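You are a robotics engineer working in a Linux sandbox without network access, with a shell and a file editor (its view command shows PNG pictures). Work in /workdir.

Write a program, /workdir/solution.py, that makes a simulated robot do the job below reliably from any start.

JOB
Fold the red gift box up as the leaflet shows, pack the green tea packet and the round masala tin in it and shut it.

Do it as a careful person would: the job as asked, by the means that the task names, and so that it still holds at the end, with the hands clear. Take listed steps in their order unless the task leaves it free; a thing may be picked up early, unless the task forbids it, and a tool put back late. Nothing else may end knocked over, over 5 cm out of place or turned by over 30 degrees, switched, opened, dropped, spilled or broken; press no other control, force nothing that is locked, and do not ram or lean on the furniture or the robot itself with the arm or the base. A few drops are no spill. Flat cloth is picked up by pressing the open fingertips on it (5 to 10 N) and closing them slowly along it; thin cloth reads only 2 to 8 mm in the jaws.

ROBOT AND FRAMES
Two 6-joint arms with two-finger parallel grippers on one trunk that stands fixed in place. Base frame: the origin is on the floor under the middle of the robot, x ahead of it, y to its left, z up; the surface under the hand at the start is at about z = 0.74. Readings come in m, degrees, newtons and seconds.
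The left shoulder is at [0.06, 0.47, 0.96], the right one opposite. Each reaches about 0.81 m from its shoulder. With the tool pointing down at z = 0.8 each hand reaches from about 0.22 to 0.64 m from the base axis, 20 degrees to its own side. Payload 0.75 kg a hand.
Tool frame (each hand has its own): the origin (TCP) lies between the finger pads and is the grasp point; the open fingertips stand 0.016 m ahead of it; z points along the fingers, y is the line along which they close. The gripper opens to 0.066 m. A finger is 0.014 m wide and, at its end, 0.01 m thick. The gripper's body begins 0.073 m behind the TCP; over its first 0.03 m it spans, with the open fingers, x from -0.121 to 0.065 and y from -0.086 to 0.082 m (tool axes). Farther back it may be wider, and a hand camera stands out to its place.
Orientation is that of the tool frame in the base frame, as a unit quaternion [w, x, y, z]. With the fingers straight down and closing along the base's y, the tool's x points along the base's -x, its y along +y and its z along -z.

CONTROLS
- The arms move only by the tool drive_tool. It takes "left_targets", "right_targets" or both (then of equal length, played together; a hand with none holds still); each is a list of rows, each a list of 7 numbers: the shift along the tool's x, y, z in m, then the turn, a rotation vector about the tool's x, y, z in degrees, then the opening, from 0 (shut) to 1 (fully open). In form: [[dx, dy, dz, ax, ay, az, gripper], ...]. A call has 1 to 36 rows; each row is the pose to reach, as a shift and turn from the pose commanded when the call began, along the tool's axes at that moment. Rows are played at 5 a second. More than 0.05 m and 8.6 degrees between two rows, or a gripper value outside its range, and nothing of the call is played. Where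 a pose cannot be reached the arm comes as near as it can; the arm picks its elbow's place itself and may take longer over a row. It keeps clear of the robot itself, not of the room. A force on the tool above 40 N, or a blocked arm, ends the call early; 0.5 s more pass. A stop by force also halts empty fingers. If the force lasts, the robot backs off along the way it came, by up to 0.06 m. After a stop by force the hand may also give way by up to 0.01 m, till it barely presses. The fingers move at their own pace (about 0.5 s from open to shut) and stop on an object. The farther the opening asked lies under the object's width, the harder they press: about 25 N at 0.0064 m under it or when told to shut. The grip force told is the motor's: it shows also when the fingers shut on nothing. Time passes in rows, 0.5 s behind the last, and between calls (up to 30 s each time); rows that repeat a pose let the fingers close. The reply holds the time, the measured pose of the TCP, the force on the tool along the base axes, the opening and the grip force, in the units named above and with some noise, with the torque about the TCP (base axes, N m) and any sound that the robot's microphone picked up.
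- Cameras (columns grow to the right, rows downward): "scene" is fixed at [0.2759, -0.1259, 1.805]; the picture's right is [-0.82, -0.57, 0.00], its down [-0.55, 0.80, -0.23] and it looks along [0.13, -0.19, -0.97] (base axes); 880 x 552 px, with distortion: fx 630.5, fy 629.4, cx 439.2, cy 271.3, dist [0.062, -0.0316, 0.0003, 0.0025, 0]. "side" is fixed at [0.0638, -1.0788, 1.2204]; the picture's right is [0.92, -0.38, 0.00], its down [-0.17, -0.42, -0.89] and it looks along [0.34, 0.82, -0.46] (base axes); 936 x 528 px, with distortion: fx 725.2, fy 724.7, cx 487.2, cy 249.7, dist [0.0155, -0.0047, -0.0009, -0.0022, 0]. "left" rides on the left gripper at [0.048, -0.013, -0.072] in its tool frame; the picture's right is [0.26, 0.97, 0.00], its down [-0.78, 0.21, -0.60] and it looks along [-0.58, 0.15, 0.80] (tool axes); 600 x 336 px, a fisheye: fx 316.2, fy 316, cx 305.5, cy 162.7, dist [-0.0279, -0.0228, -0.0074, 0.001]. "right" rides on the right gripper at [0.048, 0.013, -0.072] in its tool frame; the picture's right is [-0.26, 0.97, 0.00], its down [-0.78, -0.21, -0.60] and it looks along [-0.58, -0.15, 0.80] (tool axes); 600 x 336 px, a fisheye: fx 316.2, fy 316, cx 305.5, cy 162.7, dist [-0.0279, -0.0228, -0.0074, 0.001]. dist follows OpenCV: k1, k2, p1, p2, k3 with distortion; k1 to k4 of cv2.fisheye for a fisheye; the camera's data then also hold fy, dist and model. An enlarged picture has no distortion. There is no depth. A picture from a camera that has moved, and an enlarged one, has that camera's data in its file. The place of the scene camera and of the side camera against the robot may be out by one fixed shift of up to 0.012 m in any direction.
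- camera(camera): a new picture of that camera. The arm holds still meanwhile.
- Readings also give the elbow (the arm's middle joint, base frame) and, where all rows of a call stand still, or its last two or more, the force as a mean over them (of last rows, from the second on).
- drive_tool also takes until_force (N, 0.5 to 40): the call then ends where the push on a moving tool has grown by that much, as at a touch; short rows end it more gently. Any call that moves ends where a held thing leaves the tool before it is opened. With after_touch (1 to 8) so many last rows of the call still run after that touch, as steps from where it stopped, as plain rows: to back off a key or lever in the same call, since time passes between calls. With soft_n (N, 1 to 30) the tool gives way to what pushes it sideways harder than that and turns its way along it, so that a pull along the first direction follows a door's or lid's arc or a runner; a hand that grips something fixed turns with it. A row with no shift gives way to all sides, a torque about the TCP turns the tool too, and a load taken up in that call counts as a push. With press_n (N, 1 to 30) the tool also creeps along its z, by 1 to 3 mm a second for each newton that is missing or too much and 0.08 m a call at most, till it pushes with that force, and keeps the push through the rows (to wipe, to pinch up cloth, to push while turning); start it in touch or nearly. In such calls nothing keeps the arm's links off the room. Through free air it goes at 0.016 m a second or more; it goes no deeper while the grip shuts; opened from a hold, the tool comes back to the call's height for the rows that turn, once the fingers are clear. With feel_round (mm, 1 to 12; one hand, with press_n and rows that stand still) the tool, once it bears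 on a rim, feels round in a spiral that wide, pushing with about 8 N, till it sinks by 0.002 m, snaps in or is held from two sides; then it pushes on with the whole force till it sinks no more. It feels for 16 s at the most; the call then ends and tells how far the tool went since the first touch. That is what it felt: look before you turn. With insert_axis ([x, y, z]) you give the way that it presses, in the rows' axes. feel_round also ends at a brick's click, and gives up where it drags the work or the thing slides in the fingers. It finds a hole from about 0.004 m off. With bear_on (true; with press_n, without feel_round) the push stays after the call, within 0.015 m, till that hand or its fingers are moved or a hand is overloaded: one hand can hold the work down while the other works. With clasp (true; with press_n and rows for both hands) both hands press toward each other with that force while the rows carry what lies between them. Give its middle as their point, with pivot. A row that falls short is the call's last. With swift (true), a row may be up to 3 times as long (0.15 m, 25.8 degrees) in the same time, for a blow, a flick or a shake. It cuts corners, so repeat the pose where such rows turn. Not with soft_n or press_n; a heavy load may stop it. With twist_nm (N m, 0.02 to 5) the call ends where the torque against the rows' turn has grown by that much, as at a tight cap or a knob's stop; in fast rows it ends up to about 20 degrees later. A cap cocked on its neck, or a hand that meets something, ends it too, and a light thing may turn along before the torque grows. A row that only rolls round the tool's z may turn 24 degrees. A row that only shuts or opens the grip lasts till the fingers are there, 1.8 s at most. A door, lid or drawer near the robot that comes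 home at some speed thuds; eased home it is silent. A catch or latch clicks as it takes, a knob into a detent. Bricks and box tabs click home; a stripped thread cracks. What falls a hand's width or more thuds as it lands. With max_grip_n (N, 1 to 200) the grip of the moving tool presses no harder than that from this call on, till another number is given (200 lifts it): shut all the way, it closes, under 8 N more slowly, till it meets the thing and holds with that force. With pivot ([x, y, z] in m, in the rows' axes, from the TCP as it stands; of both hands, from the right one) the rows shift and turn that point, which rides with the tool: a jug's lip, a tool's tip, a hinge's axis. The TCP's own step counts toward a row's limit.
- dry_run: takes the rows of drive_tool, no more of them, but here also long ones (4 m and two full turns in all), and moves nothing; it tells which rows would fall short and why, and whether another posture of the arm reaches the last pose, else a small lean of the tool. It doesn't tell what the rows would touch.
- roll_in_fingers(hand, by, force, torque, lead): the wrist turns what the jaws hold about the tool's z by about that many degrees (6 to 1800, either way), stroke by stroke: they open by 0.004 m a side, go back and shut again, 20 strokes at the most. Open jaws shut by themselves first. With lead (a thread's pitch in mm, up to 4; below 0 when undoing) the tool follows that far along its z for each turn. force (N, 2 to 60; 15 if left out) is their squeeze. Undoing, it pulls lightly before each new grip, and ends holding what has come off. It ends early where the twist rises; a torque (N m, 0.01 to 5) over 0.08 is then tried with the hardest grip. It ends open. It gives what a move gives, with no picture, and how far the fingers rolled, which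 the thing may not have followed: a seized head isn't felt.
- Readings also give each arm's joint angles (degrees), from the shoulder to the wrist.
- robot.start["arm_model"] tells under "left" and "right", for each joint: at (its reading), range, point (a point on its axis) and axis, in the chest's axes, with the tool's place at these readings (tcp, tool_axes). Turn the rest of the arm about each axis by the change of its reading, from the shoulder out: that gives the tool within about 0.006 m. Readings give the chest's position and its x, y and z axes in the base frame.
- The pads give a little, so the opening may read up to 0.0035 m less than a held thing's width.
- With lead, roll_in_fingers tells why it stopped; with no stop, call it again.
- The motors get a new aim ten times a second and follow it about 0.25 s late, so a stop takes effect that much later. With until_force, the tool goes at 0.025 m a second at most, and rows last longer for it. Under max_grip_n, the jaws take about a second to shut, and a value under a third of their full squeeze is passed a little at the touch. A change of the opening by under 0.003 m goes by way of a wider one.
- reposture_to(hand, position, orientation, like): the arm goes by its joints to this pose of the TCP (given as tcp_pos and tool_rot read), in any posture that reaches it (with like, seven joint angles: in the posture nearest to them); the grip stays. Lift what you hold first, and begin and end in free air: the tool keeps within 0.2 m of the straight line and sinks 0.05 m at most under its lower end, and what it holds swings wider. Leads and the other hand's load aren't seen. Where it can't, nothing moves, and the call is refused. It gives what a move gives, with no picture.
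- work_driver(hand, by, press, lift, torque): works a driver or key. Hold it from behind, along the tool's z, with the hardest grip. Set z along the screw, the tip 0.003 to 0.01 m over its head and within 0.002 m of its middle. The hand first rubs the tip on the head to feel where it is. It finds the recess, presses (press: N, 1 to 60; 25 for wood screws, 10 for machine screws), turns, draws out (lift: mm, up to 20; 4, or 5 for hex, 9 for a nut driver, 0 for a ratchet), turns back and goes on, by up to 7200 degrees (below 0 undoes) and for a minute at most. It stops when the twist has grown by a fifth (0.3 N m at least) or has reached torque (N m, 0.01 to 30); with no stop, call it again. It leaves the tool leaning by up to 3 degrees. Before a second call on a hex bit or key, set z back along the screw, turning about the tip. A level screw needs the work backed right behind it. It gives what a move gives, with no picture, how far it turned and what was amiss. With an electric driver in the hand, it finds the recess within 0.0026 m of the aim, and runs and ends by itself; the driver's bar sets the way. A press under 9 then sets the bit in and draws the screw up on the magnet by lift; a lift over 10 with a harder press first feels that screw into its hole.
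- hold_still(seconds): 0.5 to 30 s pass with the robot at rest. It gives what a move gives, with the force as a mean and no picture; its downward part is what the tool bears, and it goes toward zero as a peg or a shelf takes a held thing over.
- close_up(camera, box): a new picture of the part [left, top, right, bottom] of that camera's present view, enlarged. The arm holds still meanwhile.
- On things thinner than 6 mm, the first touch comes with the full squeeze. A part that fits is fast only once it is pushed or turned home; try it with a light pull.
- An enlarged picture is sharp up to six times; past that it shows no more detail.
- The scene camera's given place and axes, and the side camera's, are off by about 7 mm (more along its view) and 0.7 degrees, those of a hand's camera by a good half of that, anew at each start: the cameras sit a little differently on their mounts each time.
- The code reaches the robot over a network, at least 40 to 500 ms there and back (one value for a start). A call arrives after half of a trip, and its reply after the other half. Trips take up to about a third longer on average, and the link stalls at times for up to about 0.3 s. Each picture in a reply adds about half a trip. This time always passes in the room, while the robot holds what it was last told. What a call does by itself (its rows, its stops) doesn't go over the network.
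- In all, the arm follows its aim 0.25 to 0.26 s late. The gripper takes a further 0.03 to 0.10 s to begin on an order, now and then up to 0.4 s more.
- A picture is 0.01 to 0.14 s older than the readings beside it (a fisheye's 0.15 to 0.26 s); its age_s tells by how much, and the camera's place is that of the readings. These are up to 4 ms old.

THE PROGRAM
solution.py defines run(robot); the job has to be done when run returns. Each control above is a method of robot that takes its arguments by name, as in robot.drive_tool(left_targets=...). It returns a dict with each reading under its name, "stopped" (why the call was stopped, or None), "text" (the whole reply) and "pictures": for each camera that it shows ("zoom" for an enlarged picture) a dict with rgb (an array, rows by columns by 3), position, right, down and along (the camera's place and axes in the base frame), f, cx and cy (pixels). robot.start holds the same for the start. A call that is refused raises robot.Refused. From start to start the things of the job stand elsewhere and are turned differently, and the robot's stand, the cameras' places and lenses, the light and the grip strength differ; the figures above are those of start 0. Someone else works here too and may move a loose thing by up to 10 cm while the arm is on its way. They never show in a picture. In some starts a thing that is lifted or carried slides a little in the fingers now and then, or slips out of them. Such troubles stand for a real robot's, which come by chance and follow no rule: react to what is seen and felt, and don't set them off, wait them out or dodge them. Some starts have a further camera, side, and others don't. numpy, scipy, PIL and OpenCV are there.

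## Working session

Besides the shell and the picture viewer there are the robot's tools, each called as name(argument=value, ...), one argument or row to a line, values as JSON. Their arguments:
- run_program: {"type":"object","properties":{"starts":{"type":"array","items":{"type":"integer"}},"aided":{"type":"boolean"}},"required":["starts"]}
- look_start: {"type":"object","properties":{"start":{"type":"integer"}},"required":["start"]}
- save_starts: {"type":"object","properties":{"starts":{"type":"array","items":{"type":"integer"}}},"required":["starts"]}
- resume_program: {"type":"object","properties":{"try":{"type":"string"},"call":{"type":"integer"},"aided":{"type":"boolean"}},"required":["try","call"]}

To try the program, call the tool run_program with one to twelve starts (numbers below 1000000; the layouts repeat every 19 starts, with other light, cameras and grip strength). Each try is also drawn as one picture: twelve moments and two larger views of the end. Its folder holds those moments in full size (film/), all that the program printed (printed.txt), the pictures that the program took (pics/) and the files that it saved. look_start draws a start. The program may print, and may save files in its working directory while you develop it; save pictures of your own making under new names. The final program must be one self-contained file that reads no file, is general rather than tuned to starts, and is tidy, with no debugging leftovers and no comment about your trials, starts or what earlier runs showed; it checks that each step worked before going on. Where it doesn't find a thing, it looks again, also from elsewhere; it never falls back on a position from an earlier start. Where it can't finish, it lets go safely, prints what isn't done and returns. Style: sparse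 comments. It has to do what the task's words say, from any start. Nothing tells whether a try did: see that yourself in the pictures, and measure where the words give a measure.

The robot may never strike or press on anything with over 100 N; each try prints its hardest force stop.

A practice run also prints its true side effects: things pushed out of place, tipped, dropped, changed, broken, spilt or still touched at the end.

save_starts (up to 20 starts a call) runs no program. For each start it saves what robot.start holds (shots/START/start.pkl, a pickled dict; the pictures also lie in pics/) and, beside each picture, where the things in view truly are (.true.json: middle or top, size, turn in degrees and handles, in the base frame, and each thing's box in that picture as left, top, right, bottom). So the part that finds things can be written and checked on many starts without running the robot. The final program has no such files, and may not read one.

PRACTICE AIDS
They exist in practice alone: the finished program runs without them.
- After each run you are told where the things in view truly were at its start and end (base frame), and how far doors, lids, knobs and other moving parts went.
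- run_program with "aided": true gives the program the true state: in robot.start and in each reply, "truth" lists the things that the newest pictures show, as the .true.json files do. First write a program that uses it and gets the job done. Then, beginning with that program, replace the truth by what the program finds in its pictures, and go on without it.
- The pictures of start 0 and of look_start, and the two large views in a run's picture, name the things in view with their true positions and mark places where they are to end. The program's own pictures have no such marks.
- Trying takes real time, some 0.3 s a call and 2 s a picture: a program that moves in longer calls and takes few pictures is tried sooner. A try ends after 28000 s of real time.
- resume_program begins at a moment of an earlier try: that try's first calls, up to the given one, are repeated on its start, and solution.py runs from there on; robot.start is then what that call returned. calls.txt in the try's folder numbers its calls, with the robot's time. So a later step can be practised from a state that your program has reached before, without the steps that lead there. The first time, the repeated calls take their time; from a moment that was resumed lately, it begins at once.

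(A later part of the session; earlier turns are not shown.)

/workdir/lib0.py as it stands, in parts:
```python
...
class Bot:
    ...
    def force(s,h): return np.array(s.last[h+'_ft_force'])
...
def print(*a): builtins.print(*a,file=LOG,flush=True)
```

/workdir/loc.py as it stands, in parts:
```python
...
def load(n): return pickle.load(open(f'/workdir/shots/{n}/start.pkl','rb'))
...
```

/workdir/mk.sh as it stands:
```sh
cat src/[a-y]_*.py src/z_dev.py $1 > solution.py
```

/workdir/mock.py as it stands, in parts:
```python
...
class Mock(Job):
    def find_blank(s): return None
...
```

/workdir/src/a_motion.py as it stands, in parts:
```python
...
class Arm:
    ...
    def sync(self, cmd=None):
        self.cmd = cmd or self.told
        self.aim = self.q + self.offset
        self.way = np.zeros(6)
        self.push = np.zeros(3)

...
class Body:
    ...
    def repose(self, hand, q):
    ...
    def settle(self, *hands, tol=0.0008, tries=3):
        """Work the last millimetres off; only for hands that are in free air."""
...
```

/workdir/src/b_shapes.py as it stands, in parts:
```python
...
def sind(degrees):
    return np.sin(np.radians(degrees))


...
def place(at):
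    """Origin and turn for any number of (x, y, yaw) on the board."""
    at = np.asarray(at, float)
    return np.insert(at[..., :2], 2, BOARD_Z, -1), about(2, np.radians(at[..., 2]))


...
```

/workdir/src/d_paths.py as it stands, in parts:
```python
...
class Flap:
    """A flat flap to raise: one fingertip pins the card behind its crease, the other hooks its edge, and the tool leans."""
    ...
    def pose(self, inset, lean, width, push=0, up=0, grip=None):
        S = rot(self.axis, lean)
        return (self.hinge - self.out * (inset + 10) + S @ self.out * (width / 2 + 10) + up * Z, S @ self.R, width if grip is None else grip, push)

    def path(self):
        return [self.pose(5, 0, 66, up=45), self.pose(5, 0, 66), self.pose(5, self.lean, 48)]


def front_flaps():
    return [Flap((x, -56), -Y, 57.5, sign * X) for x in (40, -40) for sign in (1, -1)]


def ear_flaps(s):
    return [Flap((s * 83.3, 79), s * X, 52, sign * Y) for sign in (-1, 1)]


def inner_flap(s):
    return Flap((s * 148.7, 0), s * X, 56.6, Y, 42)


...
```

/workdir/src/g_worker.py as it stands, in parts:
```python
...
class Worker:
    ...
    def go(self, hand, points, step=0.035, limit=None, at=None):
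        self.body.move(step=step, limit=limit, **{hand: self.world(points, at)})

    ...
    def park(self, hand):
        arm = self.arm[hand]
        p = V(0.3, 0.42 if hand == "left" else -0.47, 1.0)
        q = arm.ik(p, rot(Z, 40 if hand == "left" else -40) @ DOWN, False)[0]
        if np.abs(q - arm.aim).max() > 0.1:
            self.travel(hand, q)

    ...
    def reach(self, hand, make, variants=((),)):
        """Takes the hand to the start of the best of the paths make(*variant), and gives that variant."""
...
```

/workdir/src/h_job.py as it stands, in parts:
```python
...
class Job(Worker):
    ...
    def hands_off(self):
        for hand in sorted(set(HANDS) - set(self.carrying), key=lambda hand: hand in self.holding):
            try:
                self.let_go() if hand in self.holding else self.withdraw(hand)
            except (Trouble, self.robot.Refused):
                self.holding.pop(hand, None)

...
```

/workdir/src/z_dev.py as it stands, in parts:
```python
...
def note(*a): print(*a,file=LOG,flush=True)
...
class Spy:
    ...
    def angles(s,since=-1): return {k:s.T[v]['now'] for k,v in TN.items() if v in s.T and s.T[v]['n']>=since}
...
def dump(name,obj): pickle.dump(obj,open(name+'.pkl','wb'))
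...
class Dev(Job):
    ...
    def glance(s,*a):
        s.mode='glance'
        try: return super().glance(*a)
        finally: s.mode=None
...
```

```bash
cd /workdir; awk '$1>=228 && $1<=275' runs/066_start11/trace.txt | cut -c1-160; echo; awk '$1>=168 && $1<=227' runs/066_start11/trace.txt | cut -c1-160
```

```text
229 396 r 10 F -5 -4 1 w65.8/0 f36 [0.357, -0.197] -69.0 
230 397 . 0 F -5 -4 1 w65.8/0 f36 [0.357, -0.197] -69.0 
233 399 r 1 F -5 -3 1 w65.8/0 f36 [0.357, -0.197] -69.0 
234 400 r 1 F 0 1 2 w65.8/0 f36 [0.357, -0.197] -69.0 
235 400 r 1 F -5 -4 1 w65.8/0 f36 [0.357, -0.197] -69.0 
236 401 r 1 F 1 1 -3 w65.8/0 f36 [0.357, -0.197] -69.0 
237 403 r 4 F 0 1 2 w65.8/0 f36 [0.357, -0.197] -69.0 
238 404 r 5 F -2 0 14 w65.3/0 f36 [0.357, -0.197] -69.0 
239 408 r 17 F -7 0 15 w64.4/0 f35 [0.36, -0.202] -78.0 
240 410 r 5 F 0 0 -4 w65.6/0 f35 [0.361, -0.203] -78.0 
241 413 r 8 F 1 1 -3 w65.6/0 f35 [0.361, -0.203] -78.0 
242 414 . 0 F 1 2 -4 w65.6/0 f35 [0.361, -0.203] -78.0 
246 421 r 14 F 1 1 2 w65.6/0 f35 [0.361, -0.203] -78.0 
247 422 . 0 F -1 1 3 w65.6/0 f35 [0.361, -0.203] -78.0 
250 424 r 1 F -5 -4 2 w65.6/0 f35 [0.361, -0.203] -78.0 
251 425 r 1 F 6 5 -3 w65.6/0 f35 [0.361, -0.203] -78.0 
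252 426 r 4 F 0 0 2 w65.6/0 f35 [0.361, -0.203] -78.0 
253 428 r 5 F 1 0 12 w65.7/0 f35 [0.361, -0.203] -78.0 
254 431 r 13 F 4 1 2 w66.1/0 f35 [0.36, -0.199] -80.0 
255 433 r 5 F 0 0 -4 w66.1/0 f35 [0.36, -0.199] -80.0 
256 435 r 8 F 0 0 -4 w66.1/0 f35 [0.36, -0.199] -80.0 
257 436 . 0 F 0 0 -4 w66.1/0 f35 [0.36, -0.199] -80.0 
261 444 r 14 F 0 -1 1 w66.1/0 f35 [0.36, -0.199] -80.0 
262 445 . 0 F 0 0 1 w66.1/0 f35 [0.36, -0.199] -80.0 
265 447 r 1 F -5 -4 0 w66.1/0 f35 [0.36, -0.199] -80.0 
266 448 r 4 F 1 1 2 w66.1/0 f35 [0.36, -0.199] -80.0 
267 450 r 5 F 1 1 15 w66.2/0 f35 [0.36, -0.199] -80.0 
268 453 r 12 F 5 4 2 w65.7/0 f35 [0.356, -0.199] -83.0 
269 455 r 5 F 1 0 -4 w65.9/0 f35 [0.355, -0.199] -83.0 
270 457 r 8 F 1 2 -3 w65.9/0 f35 [0.355, -0.199] -83.0 
271 458 . 0 F 0 2 -3 w65.9/0 f35 [0.355, -0.199] -83.0 
275 466 r 14 F 1 1 2 w65.9/0 f35 [0.355, -0.199] -83.0 

168 312 r 14 F 0 1 3 w66.0/0  [0.348, -0.203] -70.0 
169 314 r 8 F 1 1 3 w66.0/0  [0.348, -0.203] -70.0 
170 315 . 0 F 1 0 3 w66.0/0  [0.348, -0.203] -70.0 
173 317 r 1 F 1 1 0 w66.0/0  [0.348, -0.203] -70.0 
174 318 r 2 F 1 1 3 w66.0/0  [0.348, -0.203] -70.0 
175 318 r 1 F 2 0 3 w66.0/0  [0.348, -0.203] -70.0 
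176 319 r 1 F 3 3 -4 w66.0/0  [0.348, -0.203] -70.0 
177 320 r 1 F 1 1 -4 w66.0/0  [0.348, -0.203] -70.0 
178 322 r 5 F 0 0 30 w65.2/0  [0.348, -0.203] -70.0 
179 323 r 1 F -1 -1 29 w65.2/0  [0.348, -0.203] -70.0 
180 324 r 1 F 1 0 24 w65.1/0  [0.348, -0.203] -70.0 
181 324 r 1 F 0 -1 26 w65.2/0  [0.348, -0.203] -70.0 
182 325 r 1 F 0 -1 25 w65.2/0  [0.348, -0.203] -70.0 
183 326 r 1 F -2 -2 22 w65.2/0  [0.348, -0.203] -70.0 
184 328 r 5 F 6 3 10 w60.9/6  [0.347, -0.203] -70.0 
185 330 r 10 F -8 -6 23 w45.5/0 f9 [0.348, -0.203] -70.0 
186 333 r 7 F 0 0 -3 w65.7/0 f9 [0.349, -0.201] -70.0 
187 336 r 14 F 1 4 0 w65.7/0 f9 [0.349, -0.201] -70.0 
188 337 . 0 F 0 4 1 w65.7/0 f9 [0.349, -0.201] -70.0 
191 342 r 12 F -3 -2 2 w65.7/0 f9 [0.349, -0.201] -70.0 
192 343 . 0 F -4 -4 0 w65.7/0 f9 [0.349, -0.201] -70.0 
195 345 r 1 F 0 0 0 w65.7/0 f9 [0.349, -0.201] -70.0 
196 346 r 2 F -4 -2 3 w65.7/0 f9 [0.349, -0.201] -70.0 
197 347 r 1 F -3 -4 1 w65.7/0 f9 [0.349, -0.201] -70.0 
198 348 r 1 F 4 3 -3 w65.7/0 f9 [0.349, -0.201] -70.0 
199 349 r 1 F 4 3 -3 w65.7/0 f9 [0.349, -0.201] -70.0 
200 350 r 5 F 0 -2 14 w65.6/0 f9 [0.349, -0.201] -70.0 
201 352 r 5 F -4 -2 14 w60.1/7 f9 [0.349, -0.202] -70.0 
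202 354 r 9 F -8 -6 15 w56.5/7 f48 [0.349, -0.202] -70.0 
203 356 r 7 F 0 0 -4 w66.0/0 f19 [0.351, -0.2] -70.0 
204 360 r 13 F 2 4 0 w66.0/0 f19 [0.351, -0.2] -70.0 
205 361 . 0 F 2 4 1 w66.0/0 f19 [0.351, -0.2] -70.0 
208 366 r 12 F -3 -2 2 w66.0/0 f19 [0.351, -0.2] -70.0 
209 368 . 0 F -4 -1 1 w66.0/0 f19 [0.351, -0.2] -70.0 
212 369 r 1 F 5 3 -4 w66.0/0 f19 [0.351, -0.2] -70.0 
213 370 r 1 F -1 1 -3 w66.0/0 f19 [0.351, -0.2] -70.0 
214 371 r 1 F -3 -3 1 w66.0/0 f19 [0.351, -0.2] -70.0 
215 372 r 1 F 4 2 -3 w66.0/0 f19 [0.351, -0.2] -70.0 
216 373 r 2 F -3 -2 1 w66.0/0 f19 [0.351, -0.2] -70.0 
217 374 r 1 F 1 0 1 w66.0/0 f19 [0.351, -0.2] -70.0 
218 374 r 1 F 4 2 -3 w66.0/0 f19 [0.351, -0.2] -70.0 
219 375 r 1 F -1 -1 -4 w66.0/0 f19 [0.351, -0.2] -70.0 
220 377 r 5 F 2 0 13 w66.0/0 f19 [0.351, -0.2] -70.0 
221 379 r 5 F -4 -2 13 w63.8/7 f20 [0.351, -0.2] -70.0 
222 382 r 12 F -10 -6 20 w51.1/6 f76 [0.353, -0.199] -70.0 
223 384 r 7 F -7 -5 2 w65.8/0 f36 [0.357, -0.197] -69.0 
224 388 r 16 F 2 4 0 w65.8/0 f36 [0.357, -0.197] -69.0 
225 389 . 0 F 2 4 0 w65.8/0 f36 [0.357, -0.197] -69.0 
```

```bash
cd /workdir; cat src/f_eyes.py src/c_vision.py; ls runs/066_start0/*.pkl | grep state | head -8; tail -3 runs/066_start0/calls.txt | cut -c1-300
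```

```text
class Eyes:
    """The cameras, with their places and the arms' joint offsets learned from views of the flat blank."""

    def __init__(self, robot, body):
        self.robot, self.body, self.scene = robot, body, robot.start["pictures"]["scene"]
        self.grey = {name: balance(picture["rgb"]) for name, picture in robot.start["pictures"].items()}
        self.fix = {name: np.zeros(6) for name in (*HANDS, "scene")}
        self.mount, self.sightings, self.places = {}, [], []
        for hand in HANDS:
            (p, R), (eye, C) = body.arm[hand].told, given_pose(robot.start["pictures"][hand])
            self.mount[hand] = (eye - p) @ R, R.T @ C

    def pose(self, camera, q=None, picture=None):
        fix = self.fix[camera]
        if camera == "scene":
            eye, C = given_pose(picture or self.scene)
            return eye + fix[:3], exp(fix[3:]) @ C
        arm, (eye, C) = self.body.arm[camera], self.mount[camera]
        p, R = arm.fk((arm.q if q is None else q) + arm.offset)
        return p + R @ (eye + fix[:3]), R @ exp(fix[3:]) @ C

    def view(self, camera, picture=None, things=()):
        """A view in which the arms and the things, given as sets of points, are left out."""
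        picture = picture or self.robot.camera(camera=camera)["pictures"][camera]
        view = View(picture, *self.pose(camera, picture=picture), self.grey[camera], (1.5, 0.2) if camera == "scene" else (0.7, 0.25))
        parts = list(things)
        for hand, arm in self.body.arm.items():
            p, R, joints, _ = arm.links(arm.q + arm.offset)
            if hand != camera:
                parts += list(p + corners(gripper(arm.width * 1000)).reshape(-1, 8, 3) @ R.T / 1000)
            if camera == "scene":
                ball = 0.035 * np.r_[np.eye(3), -np.eye(3)]
                parts += [np.r_[a + ball, b + ball] for a, b in (joints[1:3], joints[[2, 4]])]
        for part in parts:
            if ((part - view.eye) @ view.R[:, 2]).min() > 0.02:
                view.hide(part)
        view.done_hiding()
        return view

    def zoom(self, points, things=()):
        """The scene camera's view, enlarged to these points."""
        whole = View({**self.scene, "rgb": self.scene["rgb"][:4, :4]}, *self.pose("scene"), self.grey["scene"], None)
        uv, size = whole.pixels(points), V(*self.scene["rgb"].shape[1::-1])
        half = size * np.clip(((np.ptp(uv, axis=0) + 50) / size).max(), 0.2, 1) / 2
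        middle = np.clip((uv.min(0) + uv.max(0)) / 2, half, size - half)
        box = [int(v) for v in (*(middle - half), *(middle + half))]
        return self.view("scene", self.robot.close_up(camera="scene", box=box)["pictures"]["zoom"], things)

    def sight(self, camera, view):
        """Records where the camera stands against the flat blank at its latest place, if that shows well enough."""
        view.slack = (15, 3)
        fit = Fit([view], self.places[-1], {})
        fit.search(48, 9, 8)
        fit.refine({}, (14, 10, 7, 5, 3.5, 2.5, 2, 2), slack=0.001)
        if not fit.holds():
            return False
        origin, B = place(fit.at)
        origin, B = origin + B @ fit.drift[0, :3] / 1000, B @ exp(np.radians(fit.drift[0, 3:]))
        spread = 3 * fit.doubt[3:, 3:] + np.diag(np.repeat((0.3, 0.1) if camera == "scene" else (0.8, 0.2), 3) ** 2)
        q = None if camera == "scene" else self.body.arm[camera].q
        turn = view.R.T @ self.pose(camera, q)[1]
        self.sightings.append((len(self.places) - 1, camera, q, (view.eye - origin) @ B, B.T @ view.R @ turn, np.linalg.inv(np.linalg.cholesky(spread))))
        return True

    def adjust(self):
        """Fits the blank's places, the cameras' places and the joint offsets to all sightings."""
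        arms, places = self.body.arm, np.array(self.places)
        prior = np.r_[np.tile(np.r_[np.radians([1, 1.5, 1.5, 2.5, 2.5, 2.5]), [0.003] * 3, np.radians([0.3] * 3)], 2), [0.009] * 3, np.radians([0.5] * 3)]

        def apply(x):
            for k, hand in enumerate(HANDS):
                arms[hand].offset, self.fix[hand] = (x[:30] * prior)[12 * k:12 * k + 12].reshape(2, 6)
            self.fix["scene"] = x[24:30] * prior[24:]
            return places + x[30:].reshape(-1, 3) * (0.01, 0.01, 1)

        def residuals(x):
            origin, B = place(apply(x))
            rows = [x[:30], 0.01 * x[30:]]
            for k, camera, q, eye, C, weight in self.sightings:
                p, R = self.pose(camera, q)
                r = weight @ np.r_[(p - R @ C.T @ eye - origin[k]) @ B[k] * 1000, np.degrees(log(B[k].T @ R @ C.T))]
                rows.append(r / (1 + r @ r / 40) ** 0.25)
            return np.concatenate(rows)

        before = {hand: arm.offset for hand, arm in arms.items()}
        start = np.r_[np.concatenate([np.r_[arms[h].offset, self.fix[h]] for h in HANDS] + [self.fix["scene"]]) / prior, 0 * places.ravel()]
        self.places = list(apply(least_squares(residuals, start, ftol=1e-4).x))
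        for hand, arm in arms.items():
            arm.aim = arm.aim + arm.offset - before[hand]


def balance(rgb):
    """The colour that grey things have in this camera."""
    rgb = cv2.GaussianBlur(rgb.astype(np.float32), (0, 0), 1).reshape(-1, 3) + 3
    neutral = (np.abs(np.log(rgb / rgb[:, 1:2])).max(1) < 0.25) & (rgb[:, 1] > np.percentile(rgb[:, 1], 55))
    return np.median(rgb[neutral], 0) if neutral.sum() > 500 else np.full(3, 160.0)


def given_pose(picture):
    return np.array(picture["position"], float), Rot.from_matrix(np.c_[picture["right"], picture["down"], picture["along"]]).as_matrix()


class View:
    """A picture, where it was taken from, and by how many mm and degrees that may be out."""

    def __init__(self, picture, eye, R, grey, slack):
        self.picture, self.eye, self.R, self.grey, self.slack = picture, eye, R, grey, slack
        self.rgb = (cv2.GaussianBlur(picture["rgb"].astype(np.float32), (0, 0), 0.7) + 3) / grey.astype(np.float32)
        r, g, b = np.moveaxis(self.rgb, 2, 0)
        red = (r > 1.55 * g) & (r * b > 1.45 * g * g) & (r > 0.24)
        clear = (r * b < 1.25 * g * g) & (g > 0.27)
        self.layers = np.dstack([r - g, red, clear]).astype(np.float32)
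        self.free = np.ones(r.shape, np.float32)

    def pixels(self, points):
        c = self.picture
        x, y, z = np.moveaxis((points - self.eye) @ self.R, -1, 0)
        d = c.get("dist")
        if c.get("model") == "fisheye":
            r = np.hypot(x, y) + 1e-12
            t = np.minimum(np.arctan2(r, z), 1.25)
            k = t * (1 + t ** 2 * (d[0] + t ** 2 * (d[1] + t ** 2 * (d[2] + t ** 2 * d[3])))) / r * np.where(t < 1.25, 1, 3)
            a, b = x * k, y * k
        else:
            a, b = x / np.maximum(z, 0.01), y / np.maximum(z, 0.01)
            if d is not None:
                r = np.minimum(a * a + b * b, 1.2)
                k = 1 + r * (d[0] + r * (d[1] + r * d[4]))
                a, b = a * k + 2 * d[2] * a * b + d[3] * (r + 2 * a * a), b * k + d[2] * (r + 2 * b * b) + 2 * d[3] * a * b
        return np.stack([c["cx"] + c["f"] * a, c["cy"] + c.get("fy", c["f"]) * b], -1).astype(np.float32)

    def sample(self, image, points):
        uv = self.pixels(points).reshape(-1, 2)
        rows = np.resize(uv, (len(uv) // 1000 + 1, 1000, 2))
        values = cv2.remap(image, rows, None, cv2.INTER_LINEAR).reshape(-1, *image.shape[2:])
        return values[:len(uv)].reshape(points.shape[:-1] + image.shape[2:])

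    def hide(self, points):
        cv2.fillConvexPoly(self.free, cv2.convexHull(np.round(self.pixels(points)).astype(np.int32)), 0)

    def done_hiding(self):
        self.layers[..., 1:] *= self.free[..., None]


def contour(angles, eye):
    """The edges that a camera at eye sees, in the box's frame: outlines, and cut edges in front of red."""
    placed = unfold(angles).values()
    R, t = np.array([p[0] for p in placed]), np.array([p[1] for p in placed])
    owner = EDGES[:, 4].astype(int)
    P = np.einsum("nij,nj->ni", R[owner], np.insert(EDGES[:, :2], 2, 1, 1)) + t[owner]
    out, normal = np.einsum("nij,nj->ni", R[owner][..., :2], EDGES[:, 2:4]), R[owner][..., 2]
    far = np.linalg.norm(P - eye, axis=1)
    ray = (P - eye) / far[:, None]
    across = np.cross(np.cross(normal, out), ray)
    sine = np.linalg.norm(across, axis=1) + 1e-9
    across /= sine[:, None]
    eyes = np.einsum("kji,kj->ki", R, eye - t)[:, None]

    def first_hit(points):
        d = (points - eye) @ R
        s = (1 - eyes[..., 2]) / np.where(d[..., 2] == 0, 1e-9, d[..., 2])
        u, v = (np.clip((eyes[..., i] + s * d[..., i] + mid) * 2 + 0.5, 0, top).astype(int) for i, mid, top in ((0, 215, 859), (1, 125, 819)))
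        return np.where((LABELS[v, u] == np.arange(len(R))[:, None]) & (s > 0), s, np.inf).min(0)

    hit = {s: np.isfinite(first_hit(P + s * across)) for s in (-4, -1.2, 1.2, 4)}
    facing = (out * ray).sum(1) < 0
    own = np.sign((across * out).sum(1))
    side = (hit[-4] & ~hit[1.2] & ~hit[4]).astype(int) - (hit[4] & ~hit[-1.2] & ~hit[-4])
    half = np.abs((normal * across).sum(1))
    folded = np.isin(LABELS[tuple((((EDGES[:, :2] + 0.9 * EDGES[:, 2:4] + (215, 125)) * 2 + 0.5).astype(int)).T[::-1])], range(len(R)))
    cut = facing & ~folded
    dip = hit[-4] & hit[4] & cut & (half > 0.55) & (P[:, 2] > 12)
    keep = ((side * own > 0) | (side != 0) & (half > 0.9) | dip) & (first_hit(P) > 1 - 4 / far) & (sine > 0.3)
    across = across * np.where(dip, 1, side)[:, None]
    P = P + across * np.where(dip, 0, np.where(cut, -half, half))[:, None]
    return P[keep], across[keep], dip[keep], owner[keep], far[keep]


def responses(view, points, across, dip, far, reach):
    """How much the picture looks like each edge at offsets across it; also the offsets in mm, and which edges are in sight."""
    pixel = far / view.picture["f"]
    per_mm = 2 / np.median(pixel)
    pad, n = int(6 + 2.2 * per_mm), int(reach * per_mm) + 1
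    offsets = pixel[:, None] * np.arange(-n - pad, n + pad + 1) / 2
    layers = view.sample(view.layers, points[:, None] + across[:, None] * offsets[..., None] / 1000)

    def at(layer, shift):
        return layers[:, pad + shift:pad + shift + 2 * n + 1, layer]

    step = (at(0, -2) - at(0, 2)) / (np.abs(at(0, -5)) + 0.08) * at(1, -5) * at(2, pad)
    w = int(3 + per_mm)
    low = np.minimum(at(0, -w), at(0, w))
    ridge = (low - at(0, 0)) / (np.abs(low) + 0.08) * at(1, -w) * at(1, w)
    sight = np.minimum((at(1, -pad) + at(2, -pad))[:, n], (at(1, pad) + at(2, pad))[:, n]) > 0.5
    return np.where(dip[:, None], 1.4 * ridge, step), offsets[:, pad:-pad], sight


class Fit:
    """The box's place and hinge angles as they fit some views. Each view gets a small shift and turn of its own."""

    def __init__(self, views, at, angles):
        self.views, self.at, self.angles = views, np.array(at, float), dict(angles)
        self.drift = np.zeros((len(views), 6))

    def edges(self, k, angles=None, without=()):
        view, (origin, B) = self.views[k], place(self.at)
        origin, B = origin + B @ self.drift[k, :3] / 1000, B @ exp(np.radians(self.drift[k, 3:]))
        edges = contour(angles or self.angles, (view.eye - origin) @ B * 1000)
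        keep = ~np.isin(edges[3], [i for i, name in enumerate(NAMES) if set(lineage(name)) & set(without)])
        P, across, dip, owner, far = (e[keep] for e in edges)
        return P, across, owner, (origin + P @ B.T / 1000, across @ B.T, dip, far)

    def score(self, angles=None, reach=1.5):
        """Per panel, how many of its edge points are found and how many are in sight."""
        found, seen = np.zeros((2, len(NAMES)))
        for k, view in enumerate(self.views):
            _, _, owner, edges = self.edges(k, angles)
            if len(owner):
                strength, offsets, sight = responses(view, *edges, reach)
                hit = (strength * np.exp(-0.25 * (offsets / reach) ** 2)).max(1) > 0.22
                found += np.bincount(owner, hit, len(NAMES))
                seen += np.bincount(owner, hit | sight, len(NAMES))
        return found, seen

    def search(self, span, turn, step, without=()):
        """Tries places on a grid round the present one."""
        line = np.arange(-span, span + 0.1, step) / 1000
        shifts = np.stack(np.meshgrid(line, line, 0), -1).reshape(-1, 1, 3)
        start, best = self.at, -np.inf
        for yaw in np.arange(-turn, turn + 0.1, step / 2.5):
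            self.at, total = start + (0, 0, yaw), -np.linalg.norm(shifts[:, 0], axis=1) * 20 - abs(yaw) * 0.02
            for k, view in enumerate(self.views):
                points, across, dip, _ = self.edges(k, without=without)[3]
                points, gap = points[~dip][::2] + shifts, across[~dip][::2] * 0.0009 * step
                inner, outer = view.sample(view.layers, points - gap), view.sample(view.layers, points + gap + gap * 1.5 / step)
                total += (inner[..., 1] * outer[..., 2] - 0.5 * inner[..., 2] - 0.5 * outer[..., 1]).sum(1)
            if total.max() > best:
                best, found = total.max(), self.at + shifts[total.argmax(), 0]
        self.at = found

    def holds(self, least=60):
        found, seen = (count.sum() for count in self.score())
        return found >= max(least, 0.55 * seen)

    def choose(self, options):
        """Takes the best of several sets of angles."""
        def merit(option):
            found, seen = self.score({**self.angles, **option}, 2.5)
            return 1.6 * found.sum() - 0.6 * seen.sum() - 0.04 * sum(abs(a - self.angles.get(name, 0)) for name, a in option.items())

        self.angles.update(max(options, key=merit))

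    def track(self, unsure, span):
        """Finds the place by the panels whose angles are known, then the other angles among their options."""
        names = {name for options in unsure for name in options[0]}
        self.search(span, span / 2.5, span / 10 + 3, names)
        self.search(span / 10 + 2, span / 25 + 1.5, 3, names)
        self.refine({name: 2 for name in self.angles if name not in names}, without=names)
        for options in sorted(unsure, key=lambda options: len(lineage(next(iter(options[0]))))):
            self.choose(options)
        self.refine({name: 5 if name in names else 2 for name in self.angles})

    def refine(self, loose, reaches=(7, 5, 3.5, 2.5, 2), without=(), slack=20):
        """Moves the model onto the nearest edges. loose tells by how many degrees each hinge may be out."""
        hinges, n = list(loose), 3 + len(loose)
        spread = np.r_[[slack, slack, slack / 2], list(loose.values()), np.concatenate([np.repeat(v.slack, 3) for v in self.views])]
        moved = np.r_[np.zeros(n), self.drift.ravel()]
        for reach in reaches:
            J, error, weight = [np.zeros((0, len(spread)))], [[]], [[]]
            placed = unfold(self.angles)
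            for k, view in enumerate(self.views):
                P, across, owner, edges = self.edges(k, without=without)
                if not len(P):
                    continue
                strength, offsets, _ = responses(view, *edges, reach)
                best = (strength * np.exp(-0.5 * (offsets / reach) ** 2))[:, 1:-1].argmax(1) + 1
                a, b, c = (strength[np.arange(len(P)), best + i] for i in (-1, 0, 1))
                pixel = 2 * (offsets[:, 1] - offsets[:, 0])
                error.append(offsets[np.arange(len(P)), best] + np.clip((c - a) / np.maximum(4 * b - 2 * a - 2 * c, 1e-3), -1, 1) * pixel / 2)
                weight.append((b > 0.22) / (0.8 + pixel ** 2 + 0.15 * reach ** 2))
                rows, moment = np.zeros((len(P), len(spread))), np.radians(np.cross(P, across))
                rows[:, :3] = np.c_[across[:, :2], moment[:, 2]]
                rows[:, n + 6 * k:n + 6 * k + 6] = np.c_[across, moment]
                for j, name in enumerate(hinges):
                    (R, t), (_, at, out, _) = placed[name], PANELS[name]
                    rides = np.array([name in lineage(other) for other in NAMES])[owner]
                    rows[:, 3 + j] = rides * np.radians(np.cross(P - R @ V(*at, 1) - t, across) @ R @ np.cross(V(*out, 0), Z))
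                J.append(rows)
            J, error, weight = np.vstack(J), np.concatenate(error), np.concatenate(weight)
            d = np.zeros(len(spread))
            for width in np.linspace(reach, max(reach / 4, 0.7), 7):
                w = weight / (1 + ((error - J @ d) / width) ** 2) ** 2
                self.doubt = np.linalg.inv(J.T @ (J * w[:, None]) + np.diag(spread ** -2.0))
                d = self.doubt @ (J.T @ (w * error) - moved / spread ** 2)
            moved += d
            self.at = self.at + np.r_[(place(self.at)[1] @ V(*d[:2], 0))[:2] / 1000, d[2]]
            self.angles.update({name: self.angles.get(name, 0) + d[3 + j] for j, name in enumerate(hinges)})
            self.drift = moved[n:].reshape(-1, 6).copy()


def top_view(view, image, low, high, z, step):
    x, y = np.meshgrid(np.arange(low[0], high[0], step), np.arange(low[1], high[1], step))
    points = np.dstack([x, y, np.full(x.shape, z)])
    return view.sample(image, points), points


def red_middle(view):
    """The middle of the largest red patch on the table."""
    red, points = top_view(view, view.layers[..., 1].copy(), (0, -0.9), (0.9, 0.9), BOARD_Z, 0.004)
    count, labels, stats, _ = cv2.connectedComponentsWithStats(cv2.morphologyEx((red > 0.5).astype(np.uint8), cv2.MORPH_CLOSE, np.ones((3, 3))))
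    if count < 2:
        raise Trouble("no red card is in sight")
    return points[labels == 1 + stats[1:, cv2.CC_STAT_AREA].argmax()].mean(0)


def find_board(view, near):
    """The work board's middle and yaw; its y points away from the robot."""
    r, g, b = np.moveaxis(view.rgb, 2, 0)
    wood = (r > 1.25 * b) & (r > 1.15 * g) & (view.layers[..., 1] < 0.5)
    grey = (r < 1.2 * b) & (b < 1.25 * r) & (g > 0.3)
    kinds = np.dstack([wood, grey | (view.layers[..., 1] > 0.5)]).astype(np.float32) * view.free[..., None]
    rim = rim_points(both_halves([(420, -210), (420, 210)]), 30)
    best = V(*near[:2], -90)
    for span, turn, step in ((240, 90, 24), (30, 6, 8), (9, 1.5, 3)):
        line = np.arange(-span, span + 1, step) / 1000
        grid = best + np.stack(np.meshgrid(line, line, np.arange(-turn, turn, step / 6)), -1).reshape(-1, 3)
        inner, outer = (view.sample(kinds, to_world(grid, np.insert(rim[:, :2] + s * (2 + 0.7 * step) * rim[:, 2:], 2, 0, 1))) for s in (-1, 1))
        best = grid[(inner[..., 1] * outer[..., 0] - inner[..., 0]).sum(1).argmax()]
    return best if place(best)[1][:2, 1] @ best[:2] > 0 else best + (0, 0, 180)


def find_thing(view, name, near, span, height=0):
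    """Where the tin or the packet is within span mm of near, and how well it shows (0 to 1)."""
    r, g, b = np.moveaxis(np.log(view.rgb), 2, 0)
    if name == TEA:
        colour = np.clip((np.minimum(g - r, g - b + 0.03) - 0.02) / 0.07, 0, 1)
    else:
        colour = np.clip((g - b - 0.1) / 0.2, 0, 1) * np.clip((0.9 * (g - b) - (r - g) + 0.08) / 0.12, 0, 1)
    layers = np.dstack([colour * (g > -2.2), g]).astype(np.float32)
    outline, best, turn = np.array(THINGS[name], float), V(*near[:2], 0), 90
    for step in (6, 2, 0.7):
        line = np.arange(-span, span + 0.1, step) / 1000
        shifts = np.stack(np.meshgrid(line, line, 0), -1).reshape(-1, 1, 3)
        start, top = best, -np.inf
        for yaw in np.arange(-turn, turn + 0.1, 1.5 * step) if name == TEA else [0]:
            at = start + (0, 0, yaw)
            eye = to_local(at, view.eye)[0]
            foot = eye[:2] + (outline - eye[:2]) * (1 - 17 / (eye[2] - height))
            rim = rim_points(cv2.convexHull(np.vstack([outline, foot]).astype(np.float32))[:, 0], 7)

            def ring(gap):
                return view.sample(layers, to_world(at, np.insert(rim[:, :2] + gap * rim[:, 2:], 2, height + 17, 1)) + shifts)

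            inner, outer = ring(-1.2 - step / 3), ring(1.5 + step / 2)
            score = (inner[..., 0] - outer[..., 0]).mean(1)
            if name == TIN:
                lighter = np.median(ring(-12)[..., 1], 1) - np.median(ring(9)[..., 1], 1)
                score = np.maximum(score, 0) * np.clip(0.4 + 3 * lighter, 0, 1)
            if score.max() > top:
                top, best = score.max(), at + shifts[score.argmax(), 0]
        span, turn = 1.5 * step, 1.5 * step
    return best, top
runs/066_start0/state0000.pkl
runs/066_start0/state0063.pkl
runs/066_start0/state0088.pkl
runs/066_start0/state0107.pkl
runs/066_start0/state0148.pkl
runs/066_start0/state0168.pkl
runs/066_start0/state0190.pkl
runs/066_start0/state0213.pkl
298 542.4 s close_up
299 542.9 s camera
300 548.2 s drive_tool
```

```bash
cd /workdir; cat >> src/z_dev.py <<'EOF'
def warm(robot):
    """Fresh start with the calibration of an earlier run of the same start."""
    global DEV
    import glob
    robot=Spy(robot); dump('start',robot.start)
    f=[f for f in sorted(glob.glob('/workdir/calib/*.pkl')) if np.abs(np.array(pickle.load(open(f,'rb'))['key'])-robot.start['pictures']['scene']['position']).max()<1e-4][0]
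    S=pickle.load(open(f,'rb')); DEV=d=Dev(robot); note('WARM',f)
    d.eyes.__dict__.update(S['eyes']); d.room.board=S['room']['board']; d.calibrated=S['job']['calibrated']; d.frame=S['job'].get('frame')
    for h,arm in d.arm.items(): arm.offset=S[h]['offset']; arm.sync(); d.body.repose(h,arm.aim)
    d.park('left'); d.park('right'); d.find_blank()
    return d
EOF
mkdir -p calib; cat > mkcal.py <<'EOF'
import pickle,glob,sys,re,os
for d in sorted(glob.glob('/workdir/runs/%s_start*'%sys.argv[1])):
    if not os.path.exists(d+'/start.pkl'): continue
    for f in sorted(glob.glob(d+'/state*.pkl')):
        S=pickle.load(open(f,'rb'))
        if len(S['job']['calibrated'])==2:
            S['key']=pickle.load(open(d+'/start.pkl','rb'))['pictures']['scene']['position']
            pickle.dump(S,open('/workdir/calib/%s.pkl'%d.split('start')[1],'wb')); print(d,f[-8:-4],S['key']); break
EOF
python3 mkcal.py 066
cat > e52.py <<'EOF'
def state(d,flap):
    arm=d.arm['right']; p,R=arm.pose(); o,B=place(d.at); p=(p-o)@B*1000; R=B.T@R
    z=-R[:,2]; lean=np.degrees(np.arctan2(-(z@flap.out),z[2])); side=np.degrees(np.arcsin(z@flap.axis))
    w=arm.width*1000; u=(p-flap.hinge)@flap.out
    F=arm.force@B
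    return 'lean %.2f side %.1f uA %.1f uB %.1f zA %.2f zB %.2f w %.1f/%.0f Fout %.0f Fz %.0f T %.2f'%(lean,side,u-w/2,u+w/2,p[2]-(w/2+5)*sind(lean),p[2]+(w/2+5)*sind(lean),w,d.body.reply['right_grip_force'],F@flap.out,F[2],arm.torque@B@flap.axis)
def land(d,flap,inset,push):
    d.go('right',[flap.pose(inset,-4,66,up=9)],0.02,200); d.glance('right'); d.go('right',[flap.pose(inset,-4,66,up=9)]); d.body.settle('right')
    d.go('right',[flap.pose(inset,-4,66,n,up) for n,up in ((0,4),(push/3,2),(push,2),(push,2))],0.004)
def trial(d,flap,name,L,push=22):
    length=flap.length; inset=min(9,(66-length)/2+1)
    land(d,flap,inset,push)
    if L is None:
        for lean in np.arange(-4,1.6,0.5):
            d.go('right',[flap.pose(inset,lean,66,push,np.clip(-lean-1.5,0,9)*0.8)]*2); note('    sweep %.1f'%lean,state(d,flap))
        d.go('right',[flap.pose(inset,lean,66,0,2),flap.pose(inset,lean,66,0,9)]); return
    up=np.clip(-L-1.5,0,9)*0.8
    d.go('right',[flap.pose(inset,lean,66,push,np.clip(-lean-1.5,0,9)*0.8) for lean in np.linspace(-4,L,5)[1:]]+[flap.pose(inset,L,66,push,up)]); note('  L',L,'set  ',state(d,flap))
    d.go('right',[flap.pose(inset,L,66,push,up,length+inset-9)]*5,limit=8); note('       close',state(d,flap))
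    w=d.arm['right'].width*1000; inset2=inset-(66-w)/2
    d.go('right',[flap.pose(inset2,lean,w,push*0.8,0,w-9) for lean in (L+1,L+2,3,6,9,9)]); a=d.robot.angles().get(name)
    note('       up   ',state(d,flap),'ANGLE',a,'OK' if a and a>7 else 'FAIL')
    d.go('right',[flap.pose(inset2,9,66,5)]*3+[flap.pose(inset2,6,66,0,10)],limit=200)
def run(robot):
    try:
        d=warm(robot); n=0
        for name,flaps in (('front',front_flaps()),(('inner',1),[inner_flap(1)]),(('inner',-1),[inner_flap(-1)]),(('back ear',1),ear_flaps(1)),(('back ear',-1),ear_flaps(-1))):
            try:
                flap,=d.reach('right',Flap.path,[(f,) for f in flaps])
            except Trouble as e: note(name,e); continue
            note('FLAP',name,flap.hinge,np.degrees(d.arm['right'].aim).round())
            for L in (None,-2.5,-1.5,-0.5,0.5):
                try: trial(d,flap,name,L)
                except Trouble as e: note('   TROUBLE',e); d.hands_off()
            d.go('right',flap.path()[:1]); n+=1
            if n==3: break
    except Exception: note(traceback.format_exc())
    note('END')
EOF
sh mk.sh e52.py
```

```text
/workdir/runs/066_start0 0148 [ 0.2759 -0.1259  1.805 ]
/workdir/runs/066_start10 0135 [0.4413 0.4243 1.8935]
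/workdir/runs/066_start11 0167 [ 0.1766 -0.2614  1.7261]
/workdir/runs/066_start15 0115 [ 0.6009 -0.1444  1.7441]
/workdir/runs/066_start16 0114 [ 1.6100e-01 -9.0000e-04  1.7444e+00]
/workdir/runs/066_start4 0113 [ 0.3852 -0.0656  1.82  ]
/workdir/runs/066_start7 0112 [0.2045 0.1819 1.7841]
```

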